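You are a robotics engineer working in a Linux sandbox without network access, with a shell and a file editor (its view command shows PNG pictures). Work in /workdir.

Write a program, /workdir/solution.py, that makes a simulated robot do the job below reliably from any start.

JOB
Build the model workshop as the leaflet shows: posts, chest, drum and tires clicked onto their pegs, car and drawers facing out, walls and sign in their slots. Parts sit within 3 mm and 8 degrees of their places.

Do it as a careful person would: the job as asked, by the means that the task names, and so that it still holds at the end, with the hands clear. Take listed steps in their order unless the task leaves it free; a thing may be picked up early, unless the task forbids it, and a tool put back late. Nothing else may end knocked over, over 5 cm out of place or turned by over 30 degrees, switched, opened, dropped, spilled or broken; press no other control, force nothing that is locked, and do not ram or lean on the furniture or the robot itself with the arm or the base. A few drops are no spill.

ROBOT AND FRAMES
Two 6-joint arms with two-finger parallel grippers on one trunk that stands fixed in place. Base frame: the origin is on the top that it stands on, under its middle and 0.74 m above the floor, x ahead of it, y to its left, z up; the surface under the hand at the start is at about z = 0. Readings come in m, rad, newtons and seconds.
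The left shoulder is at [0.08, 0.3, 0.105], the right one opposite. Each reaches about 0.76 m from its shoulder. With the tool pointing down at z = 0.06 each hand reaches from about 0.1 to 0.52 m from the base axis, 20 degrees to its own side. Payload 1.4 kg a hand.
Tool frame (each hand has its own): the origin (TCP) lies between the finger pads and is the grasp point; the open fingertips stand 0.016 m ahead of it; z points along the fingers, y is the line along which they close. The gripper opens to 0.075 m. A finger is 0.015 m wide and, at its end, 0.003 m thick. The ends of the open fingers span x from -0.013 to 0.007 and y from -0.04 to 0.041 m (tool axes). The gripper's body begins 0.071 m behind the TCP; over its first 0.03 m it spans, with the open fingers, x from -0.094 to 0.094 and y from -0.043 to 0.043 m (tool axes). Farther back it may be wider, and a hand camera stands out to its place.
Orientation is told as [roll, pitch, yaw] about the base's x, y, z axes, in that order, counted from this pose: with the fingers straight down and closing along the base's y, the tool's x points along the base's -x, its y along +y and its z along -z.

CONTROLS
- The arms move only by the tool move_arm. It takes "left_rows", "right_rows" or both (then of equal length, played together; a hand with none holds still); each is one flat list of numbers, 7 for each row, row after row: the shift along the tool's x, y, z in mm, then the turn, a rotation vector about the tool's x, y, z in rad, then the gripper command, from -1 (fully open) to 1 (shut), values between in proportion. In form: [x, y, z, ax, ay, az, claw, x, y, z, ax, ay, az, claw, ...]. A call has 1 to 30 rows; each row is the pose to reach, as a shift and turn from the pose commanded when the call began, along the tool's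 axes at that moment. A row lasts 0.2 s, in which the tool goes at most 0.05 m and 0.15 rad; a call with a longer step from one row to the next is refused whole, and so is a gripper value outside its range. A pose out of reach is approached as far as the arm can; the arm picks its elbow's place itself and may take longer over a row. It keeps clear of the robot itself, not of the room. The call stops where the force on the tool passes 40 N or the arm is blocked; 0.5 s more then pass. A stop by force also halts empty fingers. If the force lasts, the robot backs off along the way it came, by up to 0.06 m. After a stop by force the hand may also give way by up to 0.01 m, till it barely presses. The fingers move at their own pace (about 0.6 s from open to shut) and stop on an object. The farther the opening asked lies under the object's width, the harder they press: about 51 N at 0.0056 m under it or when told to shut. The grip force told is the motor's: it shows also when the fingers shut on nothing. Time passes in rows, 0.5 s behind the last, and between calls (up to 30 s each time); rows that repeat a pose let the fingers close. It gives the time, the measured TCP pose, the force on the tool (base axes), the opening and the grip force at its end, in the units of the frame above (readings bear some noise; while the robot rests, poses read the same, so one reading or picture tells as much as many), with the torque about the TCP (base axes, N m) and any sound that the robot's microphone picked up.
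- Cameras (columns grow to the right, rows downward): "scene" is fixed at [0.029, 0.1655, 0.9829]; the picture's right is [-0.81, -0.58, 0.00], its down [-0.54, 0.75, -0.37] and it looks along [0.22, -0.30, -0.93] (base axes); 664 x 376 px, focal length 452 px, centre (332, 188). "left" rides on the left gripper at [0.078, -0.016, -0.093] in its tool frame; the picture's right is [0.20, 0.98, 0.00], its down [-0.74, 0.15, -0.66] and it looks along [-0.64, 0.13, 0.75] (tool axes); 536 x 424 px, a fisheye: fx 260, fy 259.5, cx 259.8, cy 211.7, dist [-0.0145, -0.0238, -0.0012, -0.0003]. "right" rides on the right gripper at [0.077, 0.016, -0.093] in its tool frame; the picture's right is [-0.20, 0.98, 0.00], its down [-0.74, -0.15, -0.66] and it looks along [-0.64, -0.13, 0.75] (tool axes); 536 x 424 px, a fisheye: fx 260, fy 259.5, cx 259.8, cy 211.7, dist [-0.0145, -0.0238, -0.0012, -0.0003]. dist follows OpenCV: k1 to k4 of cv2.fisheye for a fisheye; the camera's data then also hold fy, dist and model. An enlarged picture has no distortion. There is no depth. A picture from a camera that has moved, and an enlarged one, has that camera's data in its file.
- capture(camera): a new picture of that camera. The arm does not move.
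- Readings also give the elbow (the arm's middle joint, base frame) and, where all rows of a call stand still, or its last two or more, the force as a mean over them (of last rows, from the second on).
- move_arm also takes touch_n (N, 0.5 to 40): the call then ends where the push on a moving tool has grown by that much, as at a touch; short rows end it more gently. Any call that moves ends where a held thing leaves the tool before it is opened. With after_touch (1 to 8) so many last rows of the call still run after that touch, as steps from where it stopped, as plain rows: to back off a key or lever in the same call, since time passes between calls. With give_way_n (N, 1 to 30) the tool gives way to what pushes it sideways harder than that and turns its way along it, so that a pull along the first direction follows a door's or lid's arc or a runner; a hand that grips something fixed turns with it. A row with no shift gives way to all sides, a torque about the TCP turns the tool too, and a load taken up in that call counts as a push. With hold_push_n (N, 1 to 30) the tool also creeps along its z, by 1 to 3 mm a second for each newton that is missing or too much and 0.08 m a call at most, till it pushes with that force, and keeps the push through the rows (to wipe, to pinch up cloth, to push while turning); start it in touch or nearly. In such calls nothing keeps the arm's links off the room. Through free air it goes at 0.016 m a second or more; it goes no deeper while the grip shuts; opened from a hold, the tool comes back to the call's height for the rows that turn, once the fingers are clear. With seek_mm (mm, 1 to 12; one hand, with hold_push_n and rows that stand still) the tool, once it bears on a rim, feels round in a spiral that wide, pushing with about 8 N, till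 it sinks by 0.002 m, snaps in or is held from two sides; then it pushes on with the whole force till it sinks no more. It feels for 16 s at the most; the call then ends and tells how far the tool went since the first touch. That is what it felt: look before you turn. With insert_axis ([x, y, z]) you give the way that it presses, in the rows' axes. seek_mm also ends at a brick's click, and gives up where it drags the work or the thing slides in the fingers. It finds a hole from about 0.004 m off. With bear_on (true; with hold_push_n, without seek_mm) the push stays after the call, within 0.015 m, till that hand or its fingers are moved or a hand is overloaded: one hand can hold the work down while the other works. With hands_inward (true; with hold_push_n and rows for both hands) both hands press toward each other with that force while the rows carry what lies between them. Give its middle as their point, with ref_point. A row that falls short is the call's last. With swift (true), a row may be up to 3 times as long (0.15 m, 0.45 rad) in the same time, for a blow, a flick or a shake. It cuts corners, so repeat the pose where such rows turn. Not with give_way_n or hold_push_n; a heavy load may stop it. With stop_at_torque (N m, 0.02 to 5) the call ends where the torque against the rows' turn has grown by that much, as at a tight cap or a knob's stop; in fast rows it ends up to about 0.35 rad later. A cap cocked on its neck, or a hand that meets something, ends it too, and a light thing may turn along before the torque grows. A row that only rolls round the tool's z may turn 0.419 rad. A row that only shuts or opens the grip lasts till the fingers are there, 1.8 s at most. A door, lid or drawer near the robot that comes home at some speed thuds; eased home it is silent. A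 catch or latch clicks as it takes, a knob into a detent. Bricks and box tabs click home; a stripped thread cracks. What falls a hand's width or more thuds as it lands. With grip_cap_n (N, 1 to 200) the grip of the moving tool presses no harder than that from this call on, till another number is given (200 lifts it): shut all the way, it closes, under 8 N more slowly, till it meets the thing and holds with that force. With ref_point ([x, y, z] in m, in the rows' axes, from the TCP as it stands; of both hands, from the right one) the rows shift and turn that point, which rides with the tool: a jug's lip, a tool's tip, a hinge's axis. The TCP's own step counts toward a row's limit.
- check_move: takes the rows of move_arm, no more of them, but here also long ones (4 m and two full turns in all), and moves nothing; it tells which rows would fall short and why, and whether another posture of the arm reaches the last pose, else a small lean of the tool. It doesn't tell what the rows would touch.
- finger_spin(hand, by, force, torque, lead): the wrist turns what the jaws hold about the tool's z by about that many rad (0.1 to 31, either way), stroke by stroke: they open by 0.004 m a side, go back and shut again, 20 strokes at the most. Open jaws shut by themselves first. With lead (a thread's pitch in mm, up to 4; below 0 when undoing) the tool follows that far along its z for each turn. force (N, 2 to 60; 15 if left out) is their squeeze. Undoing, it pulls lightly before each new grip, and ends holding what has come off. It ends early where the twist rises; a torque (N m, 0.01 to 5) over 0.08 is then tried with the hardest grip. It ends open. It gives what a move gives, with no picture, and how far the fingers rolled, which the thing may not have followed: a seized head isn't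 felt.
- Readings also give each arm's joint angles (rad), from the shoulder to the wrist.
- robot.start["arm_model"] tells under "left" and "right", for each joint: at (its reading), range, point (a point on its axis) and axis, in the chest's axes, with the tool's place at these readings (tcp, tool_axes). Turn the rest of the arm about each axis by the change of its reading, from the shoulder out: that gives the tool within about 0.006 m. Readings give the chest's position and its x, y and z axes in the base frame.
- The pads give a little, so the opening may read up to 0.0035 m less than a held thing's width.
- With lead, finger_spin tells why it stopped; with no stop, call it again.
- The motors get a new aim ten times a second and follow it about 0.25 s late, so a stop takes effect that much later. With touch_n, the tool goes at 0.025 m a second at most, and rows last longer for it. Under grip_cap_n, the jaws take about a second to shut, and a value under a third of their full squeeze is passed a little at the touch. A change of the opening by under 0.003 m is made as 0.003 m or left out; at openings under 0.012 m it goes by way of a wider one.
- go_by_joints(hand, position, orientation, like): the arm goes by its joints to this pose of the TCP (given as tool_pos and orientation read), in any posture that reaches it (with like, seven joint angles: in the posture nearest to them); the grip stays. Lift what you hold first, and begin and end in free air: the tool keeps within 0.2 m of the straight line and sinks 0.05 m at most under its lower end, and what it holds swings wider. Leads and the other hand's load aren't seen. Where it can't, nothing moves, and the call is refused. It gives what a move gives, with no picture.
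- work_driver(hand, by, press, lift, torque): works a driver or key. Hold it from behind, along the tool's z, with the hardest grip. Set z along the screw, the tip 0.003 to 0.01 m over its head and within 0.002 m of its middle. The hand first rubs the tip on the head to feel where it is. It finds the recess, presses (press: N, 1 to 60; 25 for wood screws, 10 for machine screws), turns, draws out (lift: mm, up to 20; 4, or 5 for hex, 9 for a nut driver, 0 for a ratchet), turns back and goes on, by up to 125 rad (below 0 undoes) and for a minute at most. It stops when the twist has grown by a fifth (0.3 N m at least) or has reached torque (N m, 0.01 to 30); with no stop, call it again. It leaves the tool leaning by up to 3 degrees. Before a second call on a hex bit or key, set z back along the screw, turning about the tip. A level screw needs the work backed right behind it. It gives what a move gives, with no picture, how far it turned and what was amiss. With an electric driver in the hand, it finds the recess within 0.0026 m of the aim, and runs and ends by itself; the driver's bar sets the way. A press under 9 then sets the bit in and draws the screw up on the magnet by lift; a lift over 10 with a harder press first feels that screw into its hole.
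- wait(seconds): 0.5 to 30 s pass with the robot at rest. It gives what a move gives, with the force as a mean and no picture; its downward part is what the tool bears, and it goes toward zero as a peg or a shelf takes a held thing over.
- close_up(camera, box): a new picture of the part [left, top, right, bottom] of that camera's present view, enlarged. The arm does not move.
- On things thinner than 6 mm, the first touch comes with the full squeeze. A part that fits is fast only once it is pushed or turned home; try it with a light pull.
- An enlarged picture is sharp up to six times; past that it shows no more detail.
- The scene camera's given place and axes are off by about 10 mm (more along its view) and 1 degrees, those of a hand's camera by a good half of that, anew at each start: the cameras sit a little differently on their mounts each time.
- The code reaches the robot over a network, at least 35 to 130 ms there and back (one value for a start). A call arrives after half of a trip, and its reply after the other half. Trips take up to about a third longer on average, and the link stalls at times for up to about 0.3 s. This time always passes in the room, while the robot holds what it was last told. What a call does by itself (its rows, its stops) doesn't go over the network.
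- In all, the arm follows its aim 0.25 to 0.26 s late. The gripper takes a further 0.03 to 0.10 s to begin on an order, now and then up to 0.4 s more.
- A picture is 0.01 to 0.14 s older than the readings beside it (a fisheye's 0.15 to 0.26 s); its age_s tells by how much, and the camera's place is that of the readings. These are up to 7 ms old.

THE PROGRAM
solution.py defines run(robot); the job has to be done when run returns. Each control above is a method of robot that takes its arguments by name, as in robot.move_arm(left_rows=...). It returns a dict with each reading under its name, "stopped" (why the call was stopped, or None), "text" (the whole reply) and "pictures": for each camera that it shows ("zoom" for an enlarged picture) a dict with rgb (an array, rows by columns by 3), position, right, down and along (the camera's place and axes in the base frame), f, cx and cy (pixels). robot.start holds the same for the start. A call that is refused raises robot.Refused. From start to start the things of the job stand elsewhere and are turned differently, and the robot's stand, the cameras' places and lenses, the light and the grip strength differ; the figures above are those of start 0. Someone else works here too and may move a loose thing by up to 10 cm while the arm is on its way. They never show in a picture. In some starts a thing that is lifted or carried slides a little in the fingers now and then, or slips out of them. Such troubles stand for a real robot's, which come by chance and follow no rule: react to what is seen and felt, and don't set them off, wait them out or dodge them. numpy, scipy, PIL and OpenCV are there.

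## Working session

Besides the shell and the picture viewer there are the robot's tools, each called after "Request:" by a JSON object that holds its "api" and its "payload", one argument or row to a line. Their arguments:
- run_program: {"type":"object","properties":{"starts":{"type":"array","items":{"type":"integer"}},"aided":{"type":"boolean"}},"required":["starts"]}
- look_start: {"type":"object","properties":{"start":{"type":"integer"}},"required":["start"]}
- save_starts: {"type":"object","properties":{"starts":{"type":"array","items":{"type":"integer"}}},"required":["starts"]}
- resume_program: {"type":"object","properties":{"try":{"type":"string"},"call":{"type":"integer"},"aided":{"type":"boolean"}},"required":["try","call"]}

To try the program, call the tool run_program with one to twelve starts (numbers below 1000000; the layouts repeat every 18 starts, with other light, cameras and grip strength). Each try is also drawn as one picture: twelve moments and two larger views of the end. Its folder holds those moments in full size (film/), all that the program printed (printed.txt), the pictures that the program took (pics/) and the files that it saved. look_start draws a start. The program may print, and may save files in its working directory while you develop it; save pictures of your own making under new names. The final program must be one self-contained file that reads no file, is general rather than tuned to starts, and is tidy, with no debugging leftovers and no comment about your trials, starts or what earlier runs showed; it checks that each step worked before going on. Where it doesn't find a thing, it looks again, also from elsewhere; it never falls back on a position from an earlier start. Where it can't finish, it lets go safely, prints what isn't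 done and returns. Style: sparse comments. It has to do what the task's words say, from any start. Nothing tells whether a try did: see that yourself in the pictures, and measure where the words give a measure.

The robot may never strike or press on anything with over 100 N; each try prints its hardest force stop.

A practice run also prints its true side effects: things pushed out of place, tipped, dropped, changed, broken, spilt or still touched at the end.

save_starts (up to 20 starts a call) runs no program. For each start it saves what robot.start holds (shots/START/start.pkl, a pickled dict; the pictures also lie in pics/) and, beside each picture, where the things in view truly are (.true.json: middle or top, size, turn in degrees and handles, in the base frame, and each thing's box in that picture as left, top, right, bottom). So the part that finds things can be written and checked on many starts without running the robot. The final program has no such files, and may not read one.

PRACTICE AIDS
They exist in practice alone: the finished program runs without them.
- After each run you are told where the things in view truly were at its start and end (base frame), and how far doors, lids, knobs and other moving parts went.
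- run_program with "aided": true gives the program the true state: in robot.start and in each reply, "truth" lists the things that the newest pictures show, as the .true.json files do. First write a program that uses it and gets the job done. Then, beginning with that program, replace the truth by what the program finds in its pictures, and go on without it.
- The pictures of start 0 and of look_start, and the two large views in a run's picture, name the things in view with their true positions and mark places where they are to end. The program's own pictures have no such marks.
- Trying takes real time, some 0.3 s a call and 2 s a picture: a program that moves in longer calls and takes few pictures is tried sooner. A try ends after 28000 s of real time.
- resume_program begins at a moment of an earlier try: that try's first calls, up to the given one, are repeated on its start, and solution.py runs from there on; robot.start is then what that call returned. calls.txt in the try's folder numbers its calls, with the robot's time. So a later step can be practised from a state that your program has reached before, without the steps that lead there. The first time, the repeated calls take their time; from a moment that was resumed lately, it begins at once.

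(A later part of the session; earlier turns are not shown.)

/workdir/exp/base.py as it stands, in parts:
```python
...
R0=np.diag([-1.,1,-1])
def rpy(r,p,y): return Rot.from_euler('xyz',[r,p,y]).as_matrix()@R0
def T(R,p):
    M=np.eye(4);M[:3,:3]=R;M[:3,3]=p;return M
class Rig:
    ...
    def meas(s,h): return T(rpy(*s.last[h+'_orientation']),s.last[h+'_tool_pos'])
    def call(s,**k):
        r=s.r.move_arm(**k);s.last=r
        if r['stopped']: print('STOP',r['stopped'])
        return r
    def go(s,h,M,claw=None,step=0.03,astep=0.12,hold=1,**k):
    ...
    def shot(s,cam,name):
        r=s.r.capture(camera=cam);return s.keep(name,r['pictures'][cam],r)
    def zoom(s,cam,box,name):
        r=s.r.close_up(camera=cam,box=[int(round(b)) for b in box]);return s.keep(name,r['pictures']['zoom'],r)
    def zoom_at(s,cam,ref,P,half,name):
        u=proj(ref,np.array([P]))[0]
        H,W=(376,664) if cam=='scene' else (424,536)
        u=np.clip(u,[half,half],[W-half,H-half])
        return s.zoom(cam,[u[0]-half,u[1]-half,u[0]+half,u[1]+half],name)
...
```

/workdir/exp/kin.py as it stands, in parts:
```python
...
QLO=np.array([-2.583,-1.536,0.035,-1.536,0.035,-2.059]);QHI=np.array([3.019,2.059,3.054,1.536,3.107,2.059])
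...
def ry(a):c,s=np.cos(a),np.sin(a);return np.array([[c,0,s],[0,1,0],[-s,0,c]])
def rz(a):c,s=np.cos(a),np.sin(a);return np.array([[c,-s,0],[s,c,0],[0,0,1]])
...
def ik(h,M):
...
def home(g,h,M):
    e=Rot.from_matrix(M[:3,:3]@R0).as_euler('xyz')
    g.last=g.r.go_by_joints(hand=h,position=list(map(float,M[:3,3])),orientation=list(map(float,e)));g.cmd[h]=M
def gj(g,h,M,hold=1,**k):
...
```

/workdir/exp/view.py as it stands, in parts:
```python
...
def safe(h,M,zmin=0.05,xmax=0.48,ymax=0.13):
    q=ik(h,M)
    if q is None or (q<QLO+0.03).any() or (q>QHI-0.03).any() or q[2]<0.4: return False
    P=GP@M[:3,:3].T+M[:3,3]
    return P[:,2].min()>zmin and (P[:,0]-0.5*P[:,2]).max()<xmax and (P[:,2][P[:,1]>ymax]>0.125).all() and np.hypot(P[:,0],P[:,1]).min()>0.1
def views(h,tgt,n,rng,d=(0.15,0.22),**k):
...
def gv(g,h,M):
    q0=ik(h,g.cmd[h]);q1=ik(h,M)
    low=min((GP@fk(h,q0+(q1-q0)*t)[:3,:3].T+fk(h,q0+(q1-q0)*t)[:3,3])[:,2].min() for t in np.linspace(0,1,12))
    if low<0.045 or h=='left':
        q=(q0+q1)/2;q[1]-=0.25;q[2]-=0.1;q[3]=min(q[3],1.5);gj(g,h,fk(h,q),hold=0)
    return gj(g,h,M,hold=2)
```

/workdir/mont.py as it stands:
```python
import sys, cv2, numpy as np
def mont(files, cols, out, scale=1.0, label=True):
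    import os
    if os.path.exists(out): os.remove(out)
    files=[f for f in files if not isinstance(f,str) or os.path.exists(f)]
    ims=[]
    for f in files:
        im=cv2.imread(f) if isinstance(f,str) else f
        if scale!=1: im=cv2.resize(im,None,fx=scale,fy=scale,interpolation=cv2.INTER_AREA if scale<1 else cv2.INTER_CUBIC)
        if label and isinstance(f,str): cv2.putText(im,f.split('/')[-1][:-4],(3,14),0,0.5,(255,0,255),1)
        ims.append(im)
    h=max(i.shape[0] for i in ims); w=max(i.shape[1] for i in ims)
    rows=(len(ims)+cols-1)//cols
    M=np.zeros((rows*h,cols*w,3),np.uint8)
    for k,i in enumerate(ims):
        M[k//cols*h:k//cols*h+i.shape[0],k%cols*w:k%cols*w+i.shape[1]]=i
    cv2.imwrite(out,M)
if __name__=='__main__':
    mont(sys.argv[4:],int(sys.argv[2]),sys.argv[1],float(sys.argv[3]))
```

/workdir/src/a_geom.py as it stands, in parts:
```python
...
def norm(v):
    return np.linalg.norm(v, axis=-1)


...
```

```bash
cd /workdir; cat > exp/e5.py <<'E'
def facing(h,cam,axis,P,rng):
    best=None
    v=(cam-P)/np.linalg.norm(cam-P)
    for _ in range(6000):
        a=np.array(axis,float);R=Rot.from_rotvec(v*rng.uniform(-3.2,3.2)).as_matrix()@Rot.align_vectors([v+rng.normal(size=3)*0.05],[a])[0].as_matrix()
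        M=T(R,P+rng.normal(size=3)*[0.03,0.03,0.02])
        if safe(h,M,zmin=0.07,xmax=0.42):
            q=ik(h,M);c=np.abs(q-[0.4,0.2,1.8,0.3,1.57,0]).sum()
            if best is None or c<best[0]: best=(c,M)
    return best and best[1]
def run(robot):
    g=Rig(robot);t0=time.time();rng=np.random.default_rng(0)
    TR=robot.start['truth'];h='right'
    home(g,'right',T(rpy(0,0,0),[0.38,-0.3,0.14]));home(g,'left',T(rpy(0,0,0),[0.39,0.3,0.15]))
    c=g.shot('scene','s0');S=np.array(TR[0]['centre'])
    for i,M in enumerate(views(h,S,8,rng,d=(0.16,0.26))):
        gv(g,h,M);g.zoom(h,[100,0,420,320],f'cal{i}')
    gv(g,h,T(rpy(0,0,0),[S[0]-0.03,S[1]-0.02,0.06]))
    for k,cl in enumerate((-1,-0.3,0.4,1)):
        g.claw[h]=cl;gj(g,h,g.cmd[h],hold=5);g.zoom(h,[150,100,390,340],f'fing{k}');g.shot(h,f'fingf{k}')
    gj(g,h,T(rpy(0,0,0),[0.3,-0.15,0.14]))
    for k,(ax,cl) in enumerate((([0,1,0],1),([0,-1,0],1),([1,0,0],-1),([-1,0,0],-1))):
        M=facing(h,c['position'],ax,np.array([0.33,-0.1,0.2]),rng)
        if M is None: print('none',k);continue
        g.claw[h]=cl;gv(g,h,M);g.zoom_at('scene',c,M[:3,3]+M[:3,:3]@[-0.01,0,-0.06],52,f'side{k}')
    g.claw[h]=0.5
    gv(g,h,T(rpy(0,0,0),[0.25,-0.15,0.13]))
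    P=np.array([0.18,-0.1,0.0])
    for t in (0,30,42,50,58,-30,-45,-55,-62):
        for yw in np.arange(-3.1,3.2,0.2):
            R=rz(yw)@ry(np.radians(t))@R0;Ms=[T(R,P+[0,0,z]) for z in(0.075,0.0)]
            Q=[ik(h,M) for M in Ms]
            B=P+R@[-0.04,0,-0.15]
            if all(q is not None and (q>QLO+0.1).all() and (q<QHI-0.1).all() for q in Q) and B[0]<0.2 and np.hypot(*B[:2])>0.15: break
        else: print('no',t);continue
        up=T(R,P+[0,0,0.075]);gv(g,h,up);gj(g,h,T(R,P+[0,0,0.05]))
        rows=[]
        for i in range(1,26): rows+=[*map(float,R.T@[0,0,-2.*i]),0,0,0,0.5]
        r=g.call(right_rows=rows,touch_n=8);print(t,round(yw,1),r['right_tool_pos'],r['right_contact_force'],r['right_torque'],r['clock'])
        g.zoom_at('scene',c,P+[0,0,0.03],60,f'touch{t}')
        if t==0:
            print(r['text'][:300])
            for k in range(6):
                r=g.call(right_rows=[0,0,1.5,0,0,0,0.5]*2);print('  push',r['right_tool_pos'],r['right_contact_force'])
            r=robot.wait(seconds=3);print('  wait',r['right_tool_pos'],r['right_contact_force'])
        g.last=r;g.cmd[h]=g.meas(h);g.go(h,up);home(g,h,up)
    gv(g,h,T(rpy(0,0,0),[0.33,-0.3,0.15]))
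    print(time.time()-t0)
E
cat exp/base.py exp/kin.py exp/view.py exp/e5.py > solution.py
```

```text
(no output)
```

Request:
{"api": "run_program", "payload": {
  "starts": [13],
  "aided": true
}}

```text
start 13: the program ran to its end; ended at 150 s after 92 calls; force stops 0; side effects: none; picture: runs/009_start13/film.png
truly, at the start (base frame, m): workshop floor slab middle [0.345, -0.034, 0.013], turned -92.0 degrees; long brick wall middle [0.379, 0.266, 0.051], turned 0.0 degrees; notched brick wall middle [0.379, 0.221, 0.051], turned 0.0 degrees; notched brick wall middle [0.379, 0.176, 0.051], turned 0.0 degrees; workshop sign middle [0.235, 0.097, 0.016], turned 90.0 degrees; lift deck middle [0.339, -0.228, 0.009], turned -84.0 degrees; show coupe middle [0.389, -0.381, 0.015], turned 90.0 degrees; lift post middle [0.319, -0.403, 0.007], turned -103.0 degrees; lift post middle [0.253, -0.353, 0.009], turned 1.0 degrees; tool chest middle [0.484, -0.208, 0.01], turned 65.0 degrees; oil drum middle [0.233, -0.262, 0.009], turned 48.0 degrees; tire stack middle [0.471, -0.266, 0.013], turned -4.0 degrees; dashboard middle [0.388, 0.373, 0.017], turned -90.0 degrees; push bar middle [0.473, 0.389, 0.01], turned -90.0 degrees; windshield middle [0.293, 0.368, 0.015], turned -90.0 degrees; pickup bed middle [0.388, 0.458, 0.014], turned -90.0 degrees
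truly, at the end (base frame, m): workshop floor slab middle [0.345, -0.034, 0.013], turned -92.0 degrees; long brick wall middle [0.379, 0.266, 0.051], turned 0.0 degrees; notched brick wall middle [0.379, 0.221, 0.051], turned 0.0 degrees; notched brick wall middle [0.379, 0.176, 0.051], turned 0.0 degrees; workshop sign middle [0.235, 0.097, 0.016], turned 90.0 degrees; lift deck middle [0.339, -0.228, 0.009], turned -84.0 degrees; show coupe middle [0.389, -0.381, 0.015], turned 90.0 degrees; lift post middle [0.319, -0.403, 0.007], turned -103.0 degrees; lift post middle [0.253, -0.353, 0.009], turned 1.0 degrees; tool chest middle [0.484, -0.208, 0.01], turned 65.0 degrees; oil drum middle [0.233, -0.262, 0.009], turned 48.0 degrees; tire stack middle [0.471, -0.266, 0.013], turned -4.0 degrees; dashboard middle [0.388, 0.373, 0.017], turned -90.0 degrees; windshield middle [0.293, 0.368, 0.015], turned -90.0 degrees; push bar middle [0.473, 0.389, 0.01], turned -90.0 degrees; pickup bed middle [0.388, 0.458, 0.014], turned -90.0 degrees
STOP stopped in row 19 (right hand): the force on the tool changed by as much as was asked; the commanded pose now lies on the row's line, as far along as the tool got
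0 -1.1 [0.1786, -0.1001, 0.0187] [1.5, 0.3, 2.2] [-0.06, -0.05, 0.01] 95.3
clock: 95.3
left_tool_pos: [0.3905, 0.2985, 0.1483]
left_orientation: [-0.005, 0.002, 0.007]
left_contact_force: [0.8, 0.0, 0.8]
left_torque: [-0.02, -0.01, -0.02]
left_width: 0.0751
left_gripper_force: 0.2
left_joint angles: [0.002, 0.414, 0.0, 1.23, 1.499, 1.566, 0.009]
left_elbow: [0.1859, 0.3, 0
  push [0.1786, -0.1001, 0.0184] [1.8, -0.1, 7.4]
  push [0.1789, -0.1004, 0.0178] [-0.2, -2.9, 14.4]
  push [0.1787, -0.1005, 0.0177] [0.0, -3.6, 16.8]
  push [0.1784, -0.1005, 0.0167] [0.4, -4.6, 21.3]
  push [0.1782, -0.1006, 0.0163] [1.6, -3.5, 21.4]
  push [0.1779, -0.101, 0.0152] [2.4, -5.8, 22.7]
  wait [0.1779, -0.101, 0.0152] [0.6, -6.2, 22.9]
no 30
no 42
no 50
no 58
STOP stopped in row 16 (right hand): the force on the tool changed by as much as was asked; the commanded pose now lies on the row's line, as far along as the tool got
-30 -0.5 [0.1785, -0.1002, 0.0223] [-1.5, 0.8, 5.6] [0.0, -0.02, 0.03] 114.7
STOP stopped in row 14 (right hand): the force on the tool changed by as much as was asked; the commanded pose now lies on the row's line, as far along as the tool got
-45 0.3 [0.1794, -0.0992, 0.0273] [-0.9, -1.1, 3.3] [0.0, 0.1, 0.03] 124.7
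STOP stopped in row 13 (right hand): the force on the tool changed by as much as was asked; the commanded pose now lies on the row's line, as far along as the tool got
-55 0.3 [0.1812, -0.1009, 0.0276] [-1.1, 0.2, 0.8] [-0.03, 0.01, 0.01] 134.6
STOP stopped in row 4 (right hand): the force on the tool changed by as much as was asked; the commanded pose now lies on the row's line, as far along as the tool got
-62 0.3 [0.1793, -0.1002, 0.0446] [-0.4, 1.9, 0.1] [-0.03, 0.01, 0.05] 142.3
124.45799040794373
```

```bash
cd /workdir; d=$(ls -d runs/* | tail -1); python3 mont.py v/a.png 2 1.15 $d/side?.png; python3 mont.py v/b.png 4 0.7 $d/fing?.png
```

```text
(no output)
```

View /workdir/v/a.png

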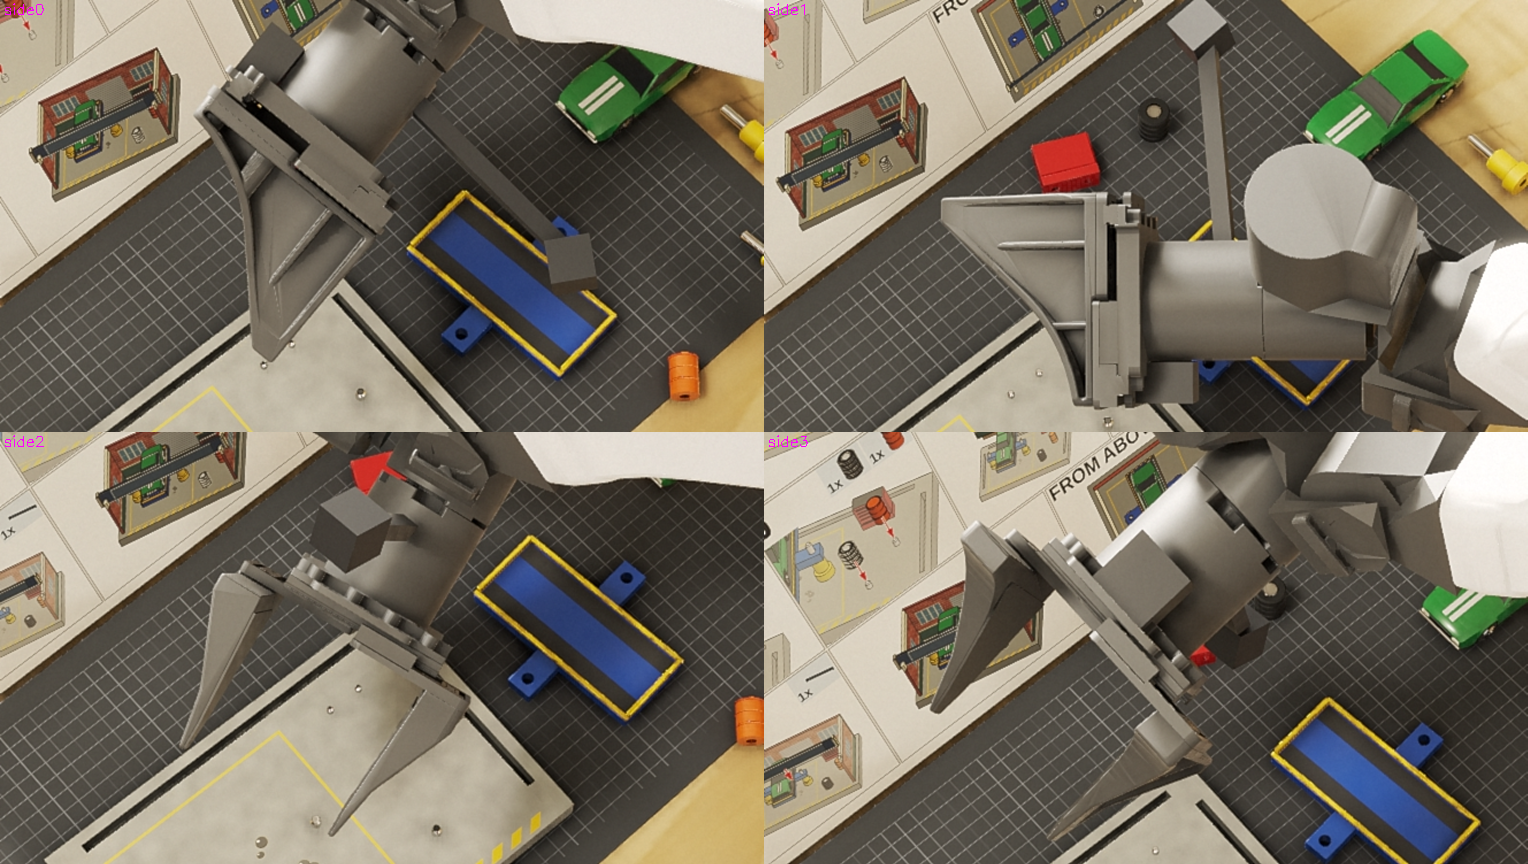

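```bash
cd /workdir && ls -la && ls src exp runs shots && wc -l src/* exp/* *.py && cat src/a_geom.py
```

```text
total 252
drwxr-xr-x  9 agent agent   4096 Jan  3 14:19 .
drwxr-xr-x 22 root  root    4096 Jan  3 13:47 ..
-rw-r--r--  1 agent agent 180272 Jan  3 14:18 cal1.pkl
-rw-r--r--  1 agent agent   1444 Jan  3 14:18 dev.py
drwxr-xr-x  2 agent agent   4096 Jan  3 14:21 exp
-rw-r--r--  1 agent agent    634 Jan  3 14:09 lib0.py
-rw-r--r--  1 agent agent    913 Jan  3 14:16 mont.py
drwxr-xr-x  2 agent agent   4096 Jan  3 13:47 pics
drwxr-xr-x 15 agent agent   4096 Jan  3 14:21 runs
drwxr-xr-x 20 agent agent   4096 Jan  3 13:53 shots
-rw-r--r--  1 agent agent   9257 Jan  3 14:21 solution.py
drwxr-xr-x  2 agent agent   4096 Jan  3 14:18 src
drwxr-xr-x  3 agent agent   4096 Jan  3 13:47 start0
-rw-r--r--  1 agent agent   1040 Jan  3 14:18 t1.py
-rw-r--r--  1 agent agent   1927 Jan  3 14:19 t2.py
-rw-r--r--  1 agent agent   2086 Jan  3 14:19 t3.py
drwxr-xr-x  2 agent agent   4096 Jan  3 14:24 v
exp:
base.py
e1.py
e2.py
e3.py
e4.py
e5.py
kin.py
view.py

runs:
002_start1
003_start0
004_start0
005_start8
006_start0
006_start13
007_start0
007_start10
007_start13
008_start12
008_start4
008_start9
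009_start13

shots:
0
1
10
11
12
13
14
15
16
17
2
3
4
5
6
7
8
9

src:
a_geom.py
c_vision.py
d_parts.py
  158 src/a_geom.py
  266 src/c_vision.py
   18 src/d_parts.py
   54 exp/base.py
   26 exp/e1.py
   26 exp/e2.py
   13 exp/e3.py
   21 exp/e4.py
   48 exp/e5.py
   44 exp/kin.py
   26 exp/view.py
   26 dev.py
   11 lib0.py
   19 mont.py
  172 solution.py
   18 t1.py
   35 t2.py
   38 t3.py
 1019 total
"""Builds the model workshop with two arms, guided by the hand cameras."""
import itertools

import cv2
import numpy as np
from scipy.optimize import least_squares
from scipy.spatial import ConvexHull

MM = 0.001
DEG = np.pi / 180
EX, EY, EZ = np.eye(3)
HANDS = ("left", "right")


class Trouble(Exception):
    """A step did not work out."""


# ---------------------------------------------------------------- geometry

def rot(v):
    return cv2.Rodrigues(np.asarray(v, float))[0]


def rotvec(R):
    w = 0.5 * np.array([R[2, 1] - R[1, 2], R[0, 2] - R[2, 0], R[1, 0] - R[0, 1]])
    s, c = np.linalg.norm(w), 0.5 * (R[0, 0] + R[1, 1] + R[2, 2] - 1)
    if s < 1e-4 and c < 0:
        return cv2.Rodrigues(np.ascontiguousarray(R[:3, :3]))[0].ravel()
    return w if s < 1e-9 else w * (np.arctan2(s, c) / s)


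def pose(R=None, p=(0, 0, 0)):
    T = np.eye(4)
    if R is not None:
        T[:3, :3] = R
    T[:3, 3] = p
    return T


def shift(x, y, z):
    return pose(None, (x, y, z))


def turn(v):
    return pose(rot(v))


def inv(T):
    return pose(T[:3, :3].T, -T[:3, :3].T @ T[:3, 3])


def apply(T, P):
    return np.asarray(P) @ T[:3, :3].T + T[:3, 3]


def nudge(T, d):
    """T shifted by d[:3] and turned about its origin by d[3:], in the outer axes."""
    return pose(rot(d[3:]) @ T[:3, :3], T[:3, 3] + d[:3])


def delta(A, B):
    """The nudge that takes A to B."""
    return np.r_[B[:3, 3] - A[:3, 3], rotvec(B[:3, :3] @ A[:3, :3].T)]


def lifted(T, h):
    return shift(0, 0, h) @ T


def norm(v):
    return np.linalg.norm(v, axis=-1)


def unit(v):
    v = np.asarray(v, float)
    return v / np.maximum(norm(v), 1e-12)[..., None]


def swing(a, b):
    """The least rotation that takes direction a to direction b."""
    w = np.cross(unit(a), unit(b))
    return rot(unit(w) * np.arctan2(norm(w), unit(a) @ unit(b)))


def heading(v):
    return np.arctan2(v[1], v[0])


def wrap(a, period=2 * np.pi):
    return (a + period / 2) % period - period / 2


def ramp(x, lo, hi):
    return np.clip((x - lo) / (hi - lo), 0, 1)


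class Solid:
    """A convex piece, given by its corners in mm."""

    def __init__(self, corners, colour=None):
        self.colour = colour
        pts = np.asarray(corners, float) * MM
        hull = ConvexHull(pts)
        self.points = pts[hull.vertices]
        self.centre = self.points.mean(0)
        self.radius = norm(self.points - self.centre).max()
        _, first, face = np.unique(np.round(hull.equations, 5) + 0.0, axis=0, return_index=True, return_inverse=True)
        face = face.ravel()
        self.n, self.d = hull.equations[first, :3], hull.equations[first, 3]
        ends, sides = [], []
        for i, (tri, near) in enumerate(zip(hull.simplices, hull.neighbors)):
            for k, j in enumerate(near):
                if j > i and face[i] != face[j]:
                    ends.append(pts[np.delete(tri, k)])
                    sides.append((face[i], face[j]))
        self.ends, self.sides = np.array(ends), np.array(sides)
        self.sharp = (self.n[self.sides[:, 0]] * self.n[self.sides[:, 1]]).sum(1) < 0.5

    def entry(self, eye, D, grow=0.0):
        """Where the rays eye + t D go in; inf for those that miss."""
        slope = D @ self.n.T
        t = -(self.n @ eye + self.d - grow) / np.where(np.abs(slope) < 1e-12, 1e-12, slope)
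        near = np.where(slope < 0, t, -np.inf).max(1)
        far = np.where(slope >= 0, t, np.inf).min(1)
        return np.where((near < far) & (far > 0), near, np.inf)

    def gap(self, P):
        return (P @ self.n.T + self.d).max(-1)


def box(x, y, z, colour=None):
    return Solid(list(itertools.product(*[(-v, v) if np.isscalar(v) else v for v in (x, y, z)])), colour)


def ring(r, z, at=(0, 0), n=24):
    a = np.arange(n) * 2 * np.pi / n
    return np.c_[at[0] + r * np.cos(a), at[1] + r * np.sin(a), np.full(n, z)]


def lathe(profile, colour=None, at=(0, 0), n=24):
    return Solid(np.vstack([ring(r, z, at, n) for r, z in profile]), colour)


def patch(corners, facing, cue, weight=1.0):
    """The outline of a flat mark (mm) whose inside is richer in `cue`."""
    P = np.asarray(corners, float) * MM
    out = []
    for a, b in zip(P, np.roll(P, -1, 0)):
        away = unit(np.cross(b - a, facing))
        away *= np.sign(away @ (a - P.mean(0)))
        out.append((a, b, away, np.asarray(facing, float), cue, weight))
    return out


def rect(x, y, z):
    x, y = [(-v, v) if np.isscalar(v) else v for v in (x, y)]
    return np.array([(x[0], y[0], z), (x[1], y[0], z), (x[1], y[1], z), (x[0], y[1], z)], float)
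```

```bash
cd /workdir && cat src/c_vision.py src/d_parts.py dev.py lib0.py
```

```text
# ---------------------------------------------------------------- pictures

# Middle hue, its half width (degrees), and the saturations between which the colour sets in.
HUES = {"yellow": (52, 9, 0.30, 0.60), "orange": (22, 11, 0.35, 0.70), "red": (357, 14, 0.15, 0.50),
        "blue": (220, 22, 0.15, 0.45), "green": (128, 35, 0.15, 0.45), "brick": (10, 13, 0.25, 0.50)}


class View:
    """A picture with its lens and the pose of its camera."""

    def __init__(self, picture, T, gains=(1, 1, 1)):
        self.rgb = picture["rgb"].astype(np.float32) * (np.float32(gains) / 255)
        self.f = np.array([picture["f"], picture.get("fy", picture["f"])])
        self.c = np.array([picture["cx"], picture["cy"]])
        self.dist = picture["dist"] if picture.get("model") == "fisheye" else None
        self.size = np.array(self.rgb.shape[1::-1])
        self.T = T
        self.cues = {}

    @property
    def eye(self):
        return self.T[:3, 3]

    def bend(self, a):
        k, b = self.dist, a * a
        return a * (1 + b * (k[0] + b * (k[1] + b * (k[2] + b * k[3]))))

    def project(self, P):
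        d = (np.asarray(P) - self.eye) @ self.T[:3, :3]
        if self.dist is None:
            return self.c + self.f * d[..., :2] / np.maximum(d[..., 2:], 1e-4)
        r = np.maximum(norm(d[..., :2]), 1e-9)
        a = np.minimum(np.arctan2(r, d[..., 2]), 1.5)
        return self.c + self.f * d[..., :2] * (self.bend(a) / r)[..., None]

    def rays(self, uv):
        m = (np.asarray(uv, float) - self.c) / self.f
        if self.dist is not None:
            r, grid = np.maximum(norm(m), 1e-9), np.linspace(0, 1.5, 400)
            m = m * (np.tan(np.interp(r, self.bend(grid), grid)) / r)[..., None]
        return unit(np.concatenate([m, np.ones_like(m[..., :1])], -1)) @ self.T[:3, :3].T

    def on_level(self, uv, z):
        D = self.rays(uv)
        return self.eye + D * ((z - self.eye[2]) / np.minimum(D[..., 2], -1e-3))[..., None]

    def shows(self, uv, margin=3):
        ok = ((uv > margin) & (uv < self.size - margin)).all(-1)
        return ok if self.dist is None else ok & (norm(uv - self.c) < 0.97 * self.f[0] - margin)

    def cue(self, name):
        if name not in self.cues:
            self.cues[name] = self.make_cue(name)
        return self.cues[name]

    def make_cue(self, name):
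        if name == "smooth":
            return cv2.GaussianBlur(self.rgb, (0, 0), 0.7)
        if name == "hsv":
            return cv2.cvtColor(self.cue("smooth"), cv2.COLOR_RGB2HSV)
        if name == "any":
            return np.sqrt(self.cue("smooth") + 0.02)
        r, g, b = cv2.split(self.cue("smooth"))
        if name in ("light", "dark"):
            light = np.sqrt((r + g + b) / 3 + 0.02)
            return 2 * light if name == "light" else -2 * light
        if name == "paint":
            return 2 * (np.minimum(r, g) - b) / (np.maximum(r, g) + 0.1)
        hue, sat, val = cv2.split(self.cue("hsv"))
        middle, half, lo, hi = HUES[name]
        near = ramp(np.abs(wrap(hue - middle, 360)), half + 5, half - 2)
        return (near * ramp(sat, lo, hi) * ramp(val, 0.06, 0.14)).astype(np.float32)

    def read(self, name, uv):
        uv = np.asarray(uv, np.float32) - 0.5
        if uv.ndim == 2:
            return self.read(name, uv[:, None] + 0.5)[:, 0]
        return cv2.remap(self.cue(name), uv, None, cv2.INTER_LINEAR, borderMode=cv2.BORDER_REPLICATE)


class Shape:
    """Convex pieces and flat marks."""

    def __init__(self, solids, marks=(), creases=0.3):
        self.solids, self.marks, self.creases = list(solids), list(marks), creases
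        self.points = np.vstack([s.points for s in self.solids])
        self.lo, self.hi = self.points.min(0), self.points.max(0)
        self.centre = (self.lo + self.hi) / 2
        self.radius = norm(self.points - self.centre).max()

    def entry(self, T, eye, D, grow=0.0, colour=None):
        eye, D = apply(inv(T), eye), D @ T[:3, :3]
        t = np.full(len(D), np.inf)
        for s in self.solids:
            if colour is None or s.colour == colour:
                to = s.centre - eye
                near = np.flatnonzero(norm(np.cross(D, to)) < (s.radius + 2 * abs(grow)) * norm(D))
                if len(near):
                    t[near] = np.minimum(t[near], s.entry(eye, D[near], grow))
        return t

    def edges(self, eye):
        """The edges that face the eye, as ends, outward ways, cues, weights and whether they are rims."""
        A, B, O, cue, weight, rim = [], [], [], [], [], []
        for s in self.solids:
            if s.colour is None:
                continue
            front = (s.n @ eye + s.d > 0)[s.sides]
            outline = front[:, 0] != front[:, 1]
            keep = outline | (front[:, 0] & s.sharp & (self.creases > 0))
            A += list(s.ends[keep, 0])
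            B += list(s.ends[keep, 1])
            O += list(s.n[s.sides[keep]].sum(1))
            cue += [s.colour if o else "any" for o in outline[keep]]
            weight += [1.0 if o else self.creases for o in outline[keep]]
            rim += list(outline[keep])
        for a, b, away, facing, name, w in self.marks:
            if facing @ unit(eye - a) > 0.08:
                for store, value in zip((A, B, O, cue, weight, rim), (a, b, away, name, w, False)):
                    store.append(value)
        return [np.array(v) for v in (A, B, O, cue, weight, rim)]


class Contour:
    """Points on the visible edges of a shape in one view."""

    def __init__(self, shape, T, view, blockers=(), spacing=5.0):
        self.view = view
        A, B, O, cue, weight, rim = shape.edges(apply(inv(T), view.eye))
        step = spacing * max(norm(apply(T, shape.centre) - view.eye), 0.08) / view.f[0]
        length = norm(B - A)
        ends = np.cumsum(length)
        at = np.arange(step / 2, ends[-1], max(step, ends[-1] / 2500))
        e = np.searchsorted(ends, at)
        P = apply(T, B[e] + (A[e] - B[e]) * ((ends[e] - at) / length[e])[:, None])
        uv = view.project(P)
        keep = view.shows(uv) & ((P - view.eye) @ view.T[:3, 2] > 0.01)
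        P, uv, e = P[keep], uv[keep], e[keep]
        keep = shape.entry(T, view.eye, P - view.eye, -0.1 * MM) > 0.999
        for other, at_pose, grow in blockers:
            keep[keep] = other.entry(at_pose, view.eye, P[keep] - view.eye, grow) > 1
        P, uv, e = P[keep], uv[keep], e[keep]
        along = view.project(P + unit(B - A)[e] @ T[:3, :3].T * 1e-4) - uv
        n = unit(along[:, ::-1] * [1, -1])
        n *= np.where(((view.project(P + O[e] @ T[:3, :3].T * 1e-4) - uv) * n).sum(1) < 0, -1, 1)[:, None]
        self.cue, self.weight = cue[e].astype("U8"), weight[e] * ramp(norm(along) / 1e-4 * step / spacing, 0, 0.7)
        beside = view.rays(uv + 2 * n)
        for colour in set(self.cue[rim[e]]):
            inner = np.flatnonzero(rim[e] & (self.cue == colour))
            inner = inner[np.isfinite(shape.entry(T, view.eye, beside[inner], colour=colour))]
            self.cue[inner] = "any"
            self.weight[inner] *= shape.creases
        keep = self.weight > 0.05
        self.cue, self.weight, self.edge = self.cue[keep], self.weight[keep], e[keep]
        self.local, self.uv, self.n = apply(inv(T), P[keep]), uv[keep], n[keep]

    def scan(self, reach):
        """How edge-like the picture is across each point, out to `reach` pixels."""
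        self.step = max(0.5, reach / 24)
        self.s = np.arange(-int(reach / self.step) - 1, int(reach / self.step) + 2) * self.step
        self.strength = np.zeros((len(self.uv), len(self.s)), np.float32)
        side = self.n[:, ::-1] * [1, -1]
        gap = max(1.0, self.step)

        def fall(name, i, by):
            line = self.uv[i, None] + self.s[:, None] * self.n[i, None]
            return sum(self.view.read(name, line + (k * side[i] - by * self.n[i])[:, None])
                       - self.view.read(name, line + (k * side[i] + by * self.n[i])[:, None]) for k in (-1, 1)) / 2

        for name in set(self.cue):
            i = np.flatnonzero(self.cue == name)
            if name == "any":
                self.strength[i] = 1.2 * norm(fall("any", i, gap))
            elif name in HUES:
                gate = 0.08 + np.clip(1.5 * fall(name, i, gap + 1), 0, 1)
                self.strength[i] = 3 * norm(fall("any", i, gap)) * gate
            else:
                self.strength[i] = np.maximum(fall(name, i, gap), 0)
        self.score = self.strength / (self.strength + 0.1)

    def offsets(self, T):
        return ((self.view.project(apply(T, self.local)) - self.uv) * self.n).sum(1)

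    def slopes(self, T):
        P = apply(T, self.local)
        uv = self.view.project(P)
        G = np.stack([((self.view.project(P + 1e-5 * e) - uv) * self.n).sum(1) for e in np.eye(3)], 1) / 1e-5
        return np.c_[G, np.cross(P - T[:3, 3], G)]

    def score_at(self, offsets):
        k = np.clip(np.rint((offsets - self.s[0]) / self.step).astype(int), 0, len(self.s) - 1)
        return self.score[np.arange(len(self.uv)), k]

    def peaks(self, offsets, width):
        """The edge that each point most likely belongs to, and how sure that is."""
        S = self.strength
        top = (S[:, 1:-1] >= S[:, :-2]) & (S[:, 1:-1] > S[:, 2:])
        merit = top * np.sqrt(S[:, 1:-1]) * np.exp(-0.5 * ((self.s[1:-1] - offsets[:, None]) / width) ** 2)
        i, k = np.arange(len(S)), merit.argmax(1) + 1
        a, b, c = S[i, k - 1], S[i, k], S[i, k + 1]
        fine = np.clip(0.5 * (c - a) / np.maximum(2 * b - a - c, 1e-6), -0.5, 0.5)
        return self.s[k] + fine * self.step, ramp(b, 0.03, 0.15) * (merit.max(1) > 0)


class Fit:
    """A pose with the share of edges that back it, their number, and its covariance."""

    def __init__(self, T, share=0.0, count=0.0, cov=None, contours=()):
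        self.T, self.share, self.count, self.cov, self.contours = T, share, count, cov, contours


def spread(mm, deg):
    return np.diag(np.r_[np.broadcast_to(mm, 3) * MM, np.broadcast_to(deg, 3) * DEG] ** 2)


def search(contours, T, mean, cov):
    """The best pose within the scanned reach, by a narrowing random search."""
    rng = np.random.default_rng(0)
    J = [c.slopes(T) for c in contours]
    total = sum(c.weight.sum() for c in contours)
    info, off = np.linalg.inv(cov), delta(mean, T)
    reach = min(c.s[-1] for c in contours)
    seen = sum(j.T @ (j * c.weight[:, None]) for j, c in zip(J, contours)) / total
    best, C = np.zeros(6), np.linalg.inv(info + seen / (0.5 * reach) ** 2)
    centre, scores = best, [c.score for c in contours]
    for blur in (7, 7, 5, 3, 3, 1):
        D = np.vstack([best, rng.normal(size=(300, 6)) @ np.linalg.cholesky(C).T + centre])
        for c, raw in zip(contours, scores):
            c.score = cv2.blur(cv2.dilate(raw, np.ones((1, blur), np.uint8)), (blur, 1))
        merit = sum(c.score_at(D @ j.T) @ c.weight for j, c in zip(J, contours)) / total
        merit -= 0.004 * (((D + off) @ info) * (D + off)).sum(1)
        elite = D[np.argsort(-merit)[:25]]
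        best, centre, C = elite[0], elite.mean(0), 0.15 * C + np.cov(elite.T)
    return nudge(T, best)


def fit(shape, T, cov, views, blockers=(), reach=(12, 5), mean=None):
    """Fits the shape's edges to the views, from T, which is known to within cov."""
    mean = T if mean is None else mean
    info, H, contours = np.linalg.inv(cov), None, []
    for r in reach:
        contours = [Contour(shape, T, v, blockers, 7.0 if r > 6 else 4.0) for v in views]
        contours = [c for c in contours if len(c.uv)]
        if sum(len(c.uv) for c in contours) < 8:
            return Fit(T, cov=cov)
        for c in contours:
            c.scan(r)
        if r > 6:
            T = search(contours, T, mean, cov)
            continue
        for width in (r, r / 2, r / 3, r / 4, 1.0):
            H, g = info.copy(), -info @ delta(mean, T)
            for c in contours:
                now = c.offsets(T)
                goal, sure = c.peaks(now, max(width, 1.5))
                c.miss = goal - now
                c.backed = sure * ramp(np.abs(c.miss), 2.2, 1.2)
                w = 0.5 * c.weight * sure / (1 + (c.miss / max(width, 1.0)) ** 2) ** 2
                J = c.slopes(T)
                H += J.T @ (J * w[:, None])
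                g += J.T @ (w * c.miss)
            T = nudge(T, np.linalg.solve(H, g))
    count = sum(c.weight @ c.backed for c in contours)
    return Fit(T, count / sum(c.weight.sum() for c in contours), count, np.linalg.inv(H), contours)


# ---------------------------------------------------------------- the kit (mm; z up, the open side toward -y)

def slab_shape():
    marks = patch(rect(100, (68.2, 73.5), 0), EZ, "dark")
    for side in (-1, 1):
        marks += patch(rect((side * 107.3, side * 112.6), 56, 0), EZ, "dark")
    for x, y in ((-97.0, None), (22.7, None), (None, 56.6), (None, -67.2)):
        line = rect((-97, 22.7), (y - 0.8, y + 0.8), 0) if x is None else rect((x - 0.8, x + 0.8), (-67.2, 56.6), 0)
        marks += [m for m in patch(line, EZ, "paint", 0.7) if norm(m[1] - m[0]) > 0.01]
    for x in -103.3 + 13.86 * np.arange(15):
        marks += patch([(x, -78, 0), (x + 6.9, -78, 0), (x + 12, -71.5, 0), (x + 5.1, -71.5, 0)], EZ, "paint", 0.7)
    marks += patch(rect(120, 80, 0), EZ, "any")
    return Shape([box(120, 80, (-17, 0))], marks)


SLAB = slab_shape()
import glob,pickle,time,sys
_src=''.join(open(f).read() for f in sorted(glob.glob('/workdir/src/[a-y]_*.py')))
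exec(compile(_src,'SRC','exec'))
np.set_printoptions(precision=3,suppress=True,linewidth=170)
from mont import mont
def load(d,img=True):
    L={p['name']:p for p in pickle.load(open(d+'/log.pkl','rb'))}
    if img:
        for n,p in L.items(): p['rgb']=cv2.imread(f'{d}/{n}.png')[:,:,::-1].copy()
    return L
def campose(p):
    U,_,V=np.linalg.svd(np.array([p['right'],p['down'],p['along']]).T);return pose(U@V,p['position'])
def overlay(v,f,txt=None,sc=1):
    im=(np.clip(v.rgb,0,1)[:,:,::-1]*255).astype(np.uint8).copy()
    if sc!=1: im=cv2.resize(im,None,fx=sc,fy=sc,interpolation=cv2.INTER_CUBIC)
    for ff in (f if isinstance(f,list) else [f]):
      for c in ff.contours:
        if c.view is v:
            for u,b in zip(v.project(apply(ff.T,c.local)),c.backed):
                cv2.circle(im,(int(u[0]*sc),int(u[1]*sc)),1,(0,255,0) if b>0.5 else (255,0,255),-1)
    if txt: cv2.putText(im,txt,(3,20),0,0.7,(255,255,0),2)
    return im
def dd(d): return np.r_[d[:3]*1000,d[3:]/DEG].round(2)
FINGERBOX=Shape([Solid([(x,s*y,z) for x,y,z in [(8,37,17),(-14,37,17),(8,42,17),(-14,42,17),(8,37,-75),(8,62,-75),(-95,37,-75),(-95,62,-75)]]) for s in(-1,1)]+[box((-95,10),65,(-160,-68))])
def toolpose(st,h):
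    r=st[h+'_orientation'];return pose(rot(EZ*r[2])@rot(EY*r[1])@rot(EX*r[0])@np.diag([-1.,1,-1]),st[h+'_tool_pos'])
exec(open('/workdir/exp/base.py').read());exec(open('/workdir/exp/kin.py').read())
def load(d):
    L={p['name']:p for p in pickle.load(open(d+'/log.pkl','rb'))}
    for n,p in L.items(): p['rgb']=cv2.imread(f'{d}/{n}.png')[:,:,::-1].copy()
    return L
def ortho(c,O,ex,ey,w,h,res):
    u,v=np.meshgrid((np.arange(int(w/res))+.5)*res-w/2,h/2-(np.arange(int(h/res))+.5)*res)
    P=np.array(O)+u.reshape(-1,1)*ex+v.reshape(-1,1)*ey
    m=(proj(c,P)-0.5).reshape(*u.shape,2).astype(np.float32)
    return cv2.remap(c['rgb'],m,None,cv2.INTER_CUBIC)
def show(im,f='v/a.png'): cv2.imwrite('/workdir/'+f,np.ascontiguousarray(im[:,:,::-1]))
```

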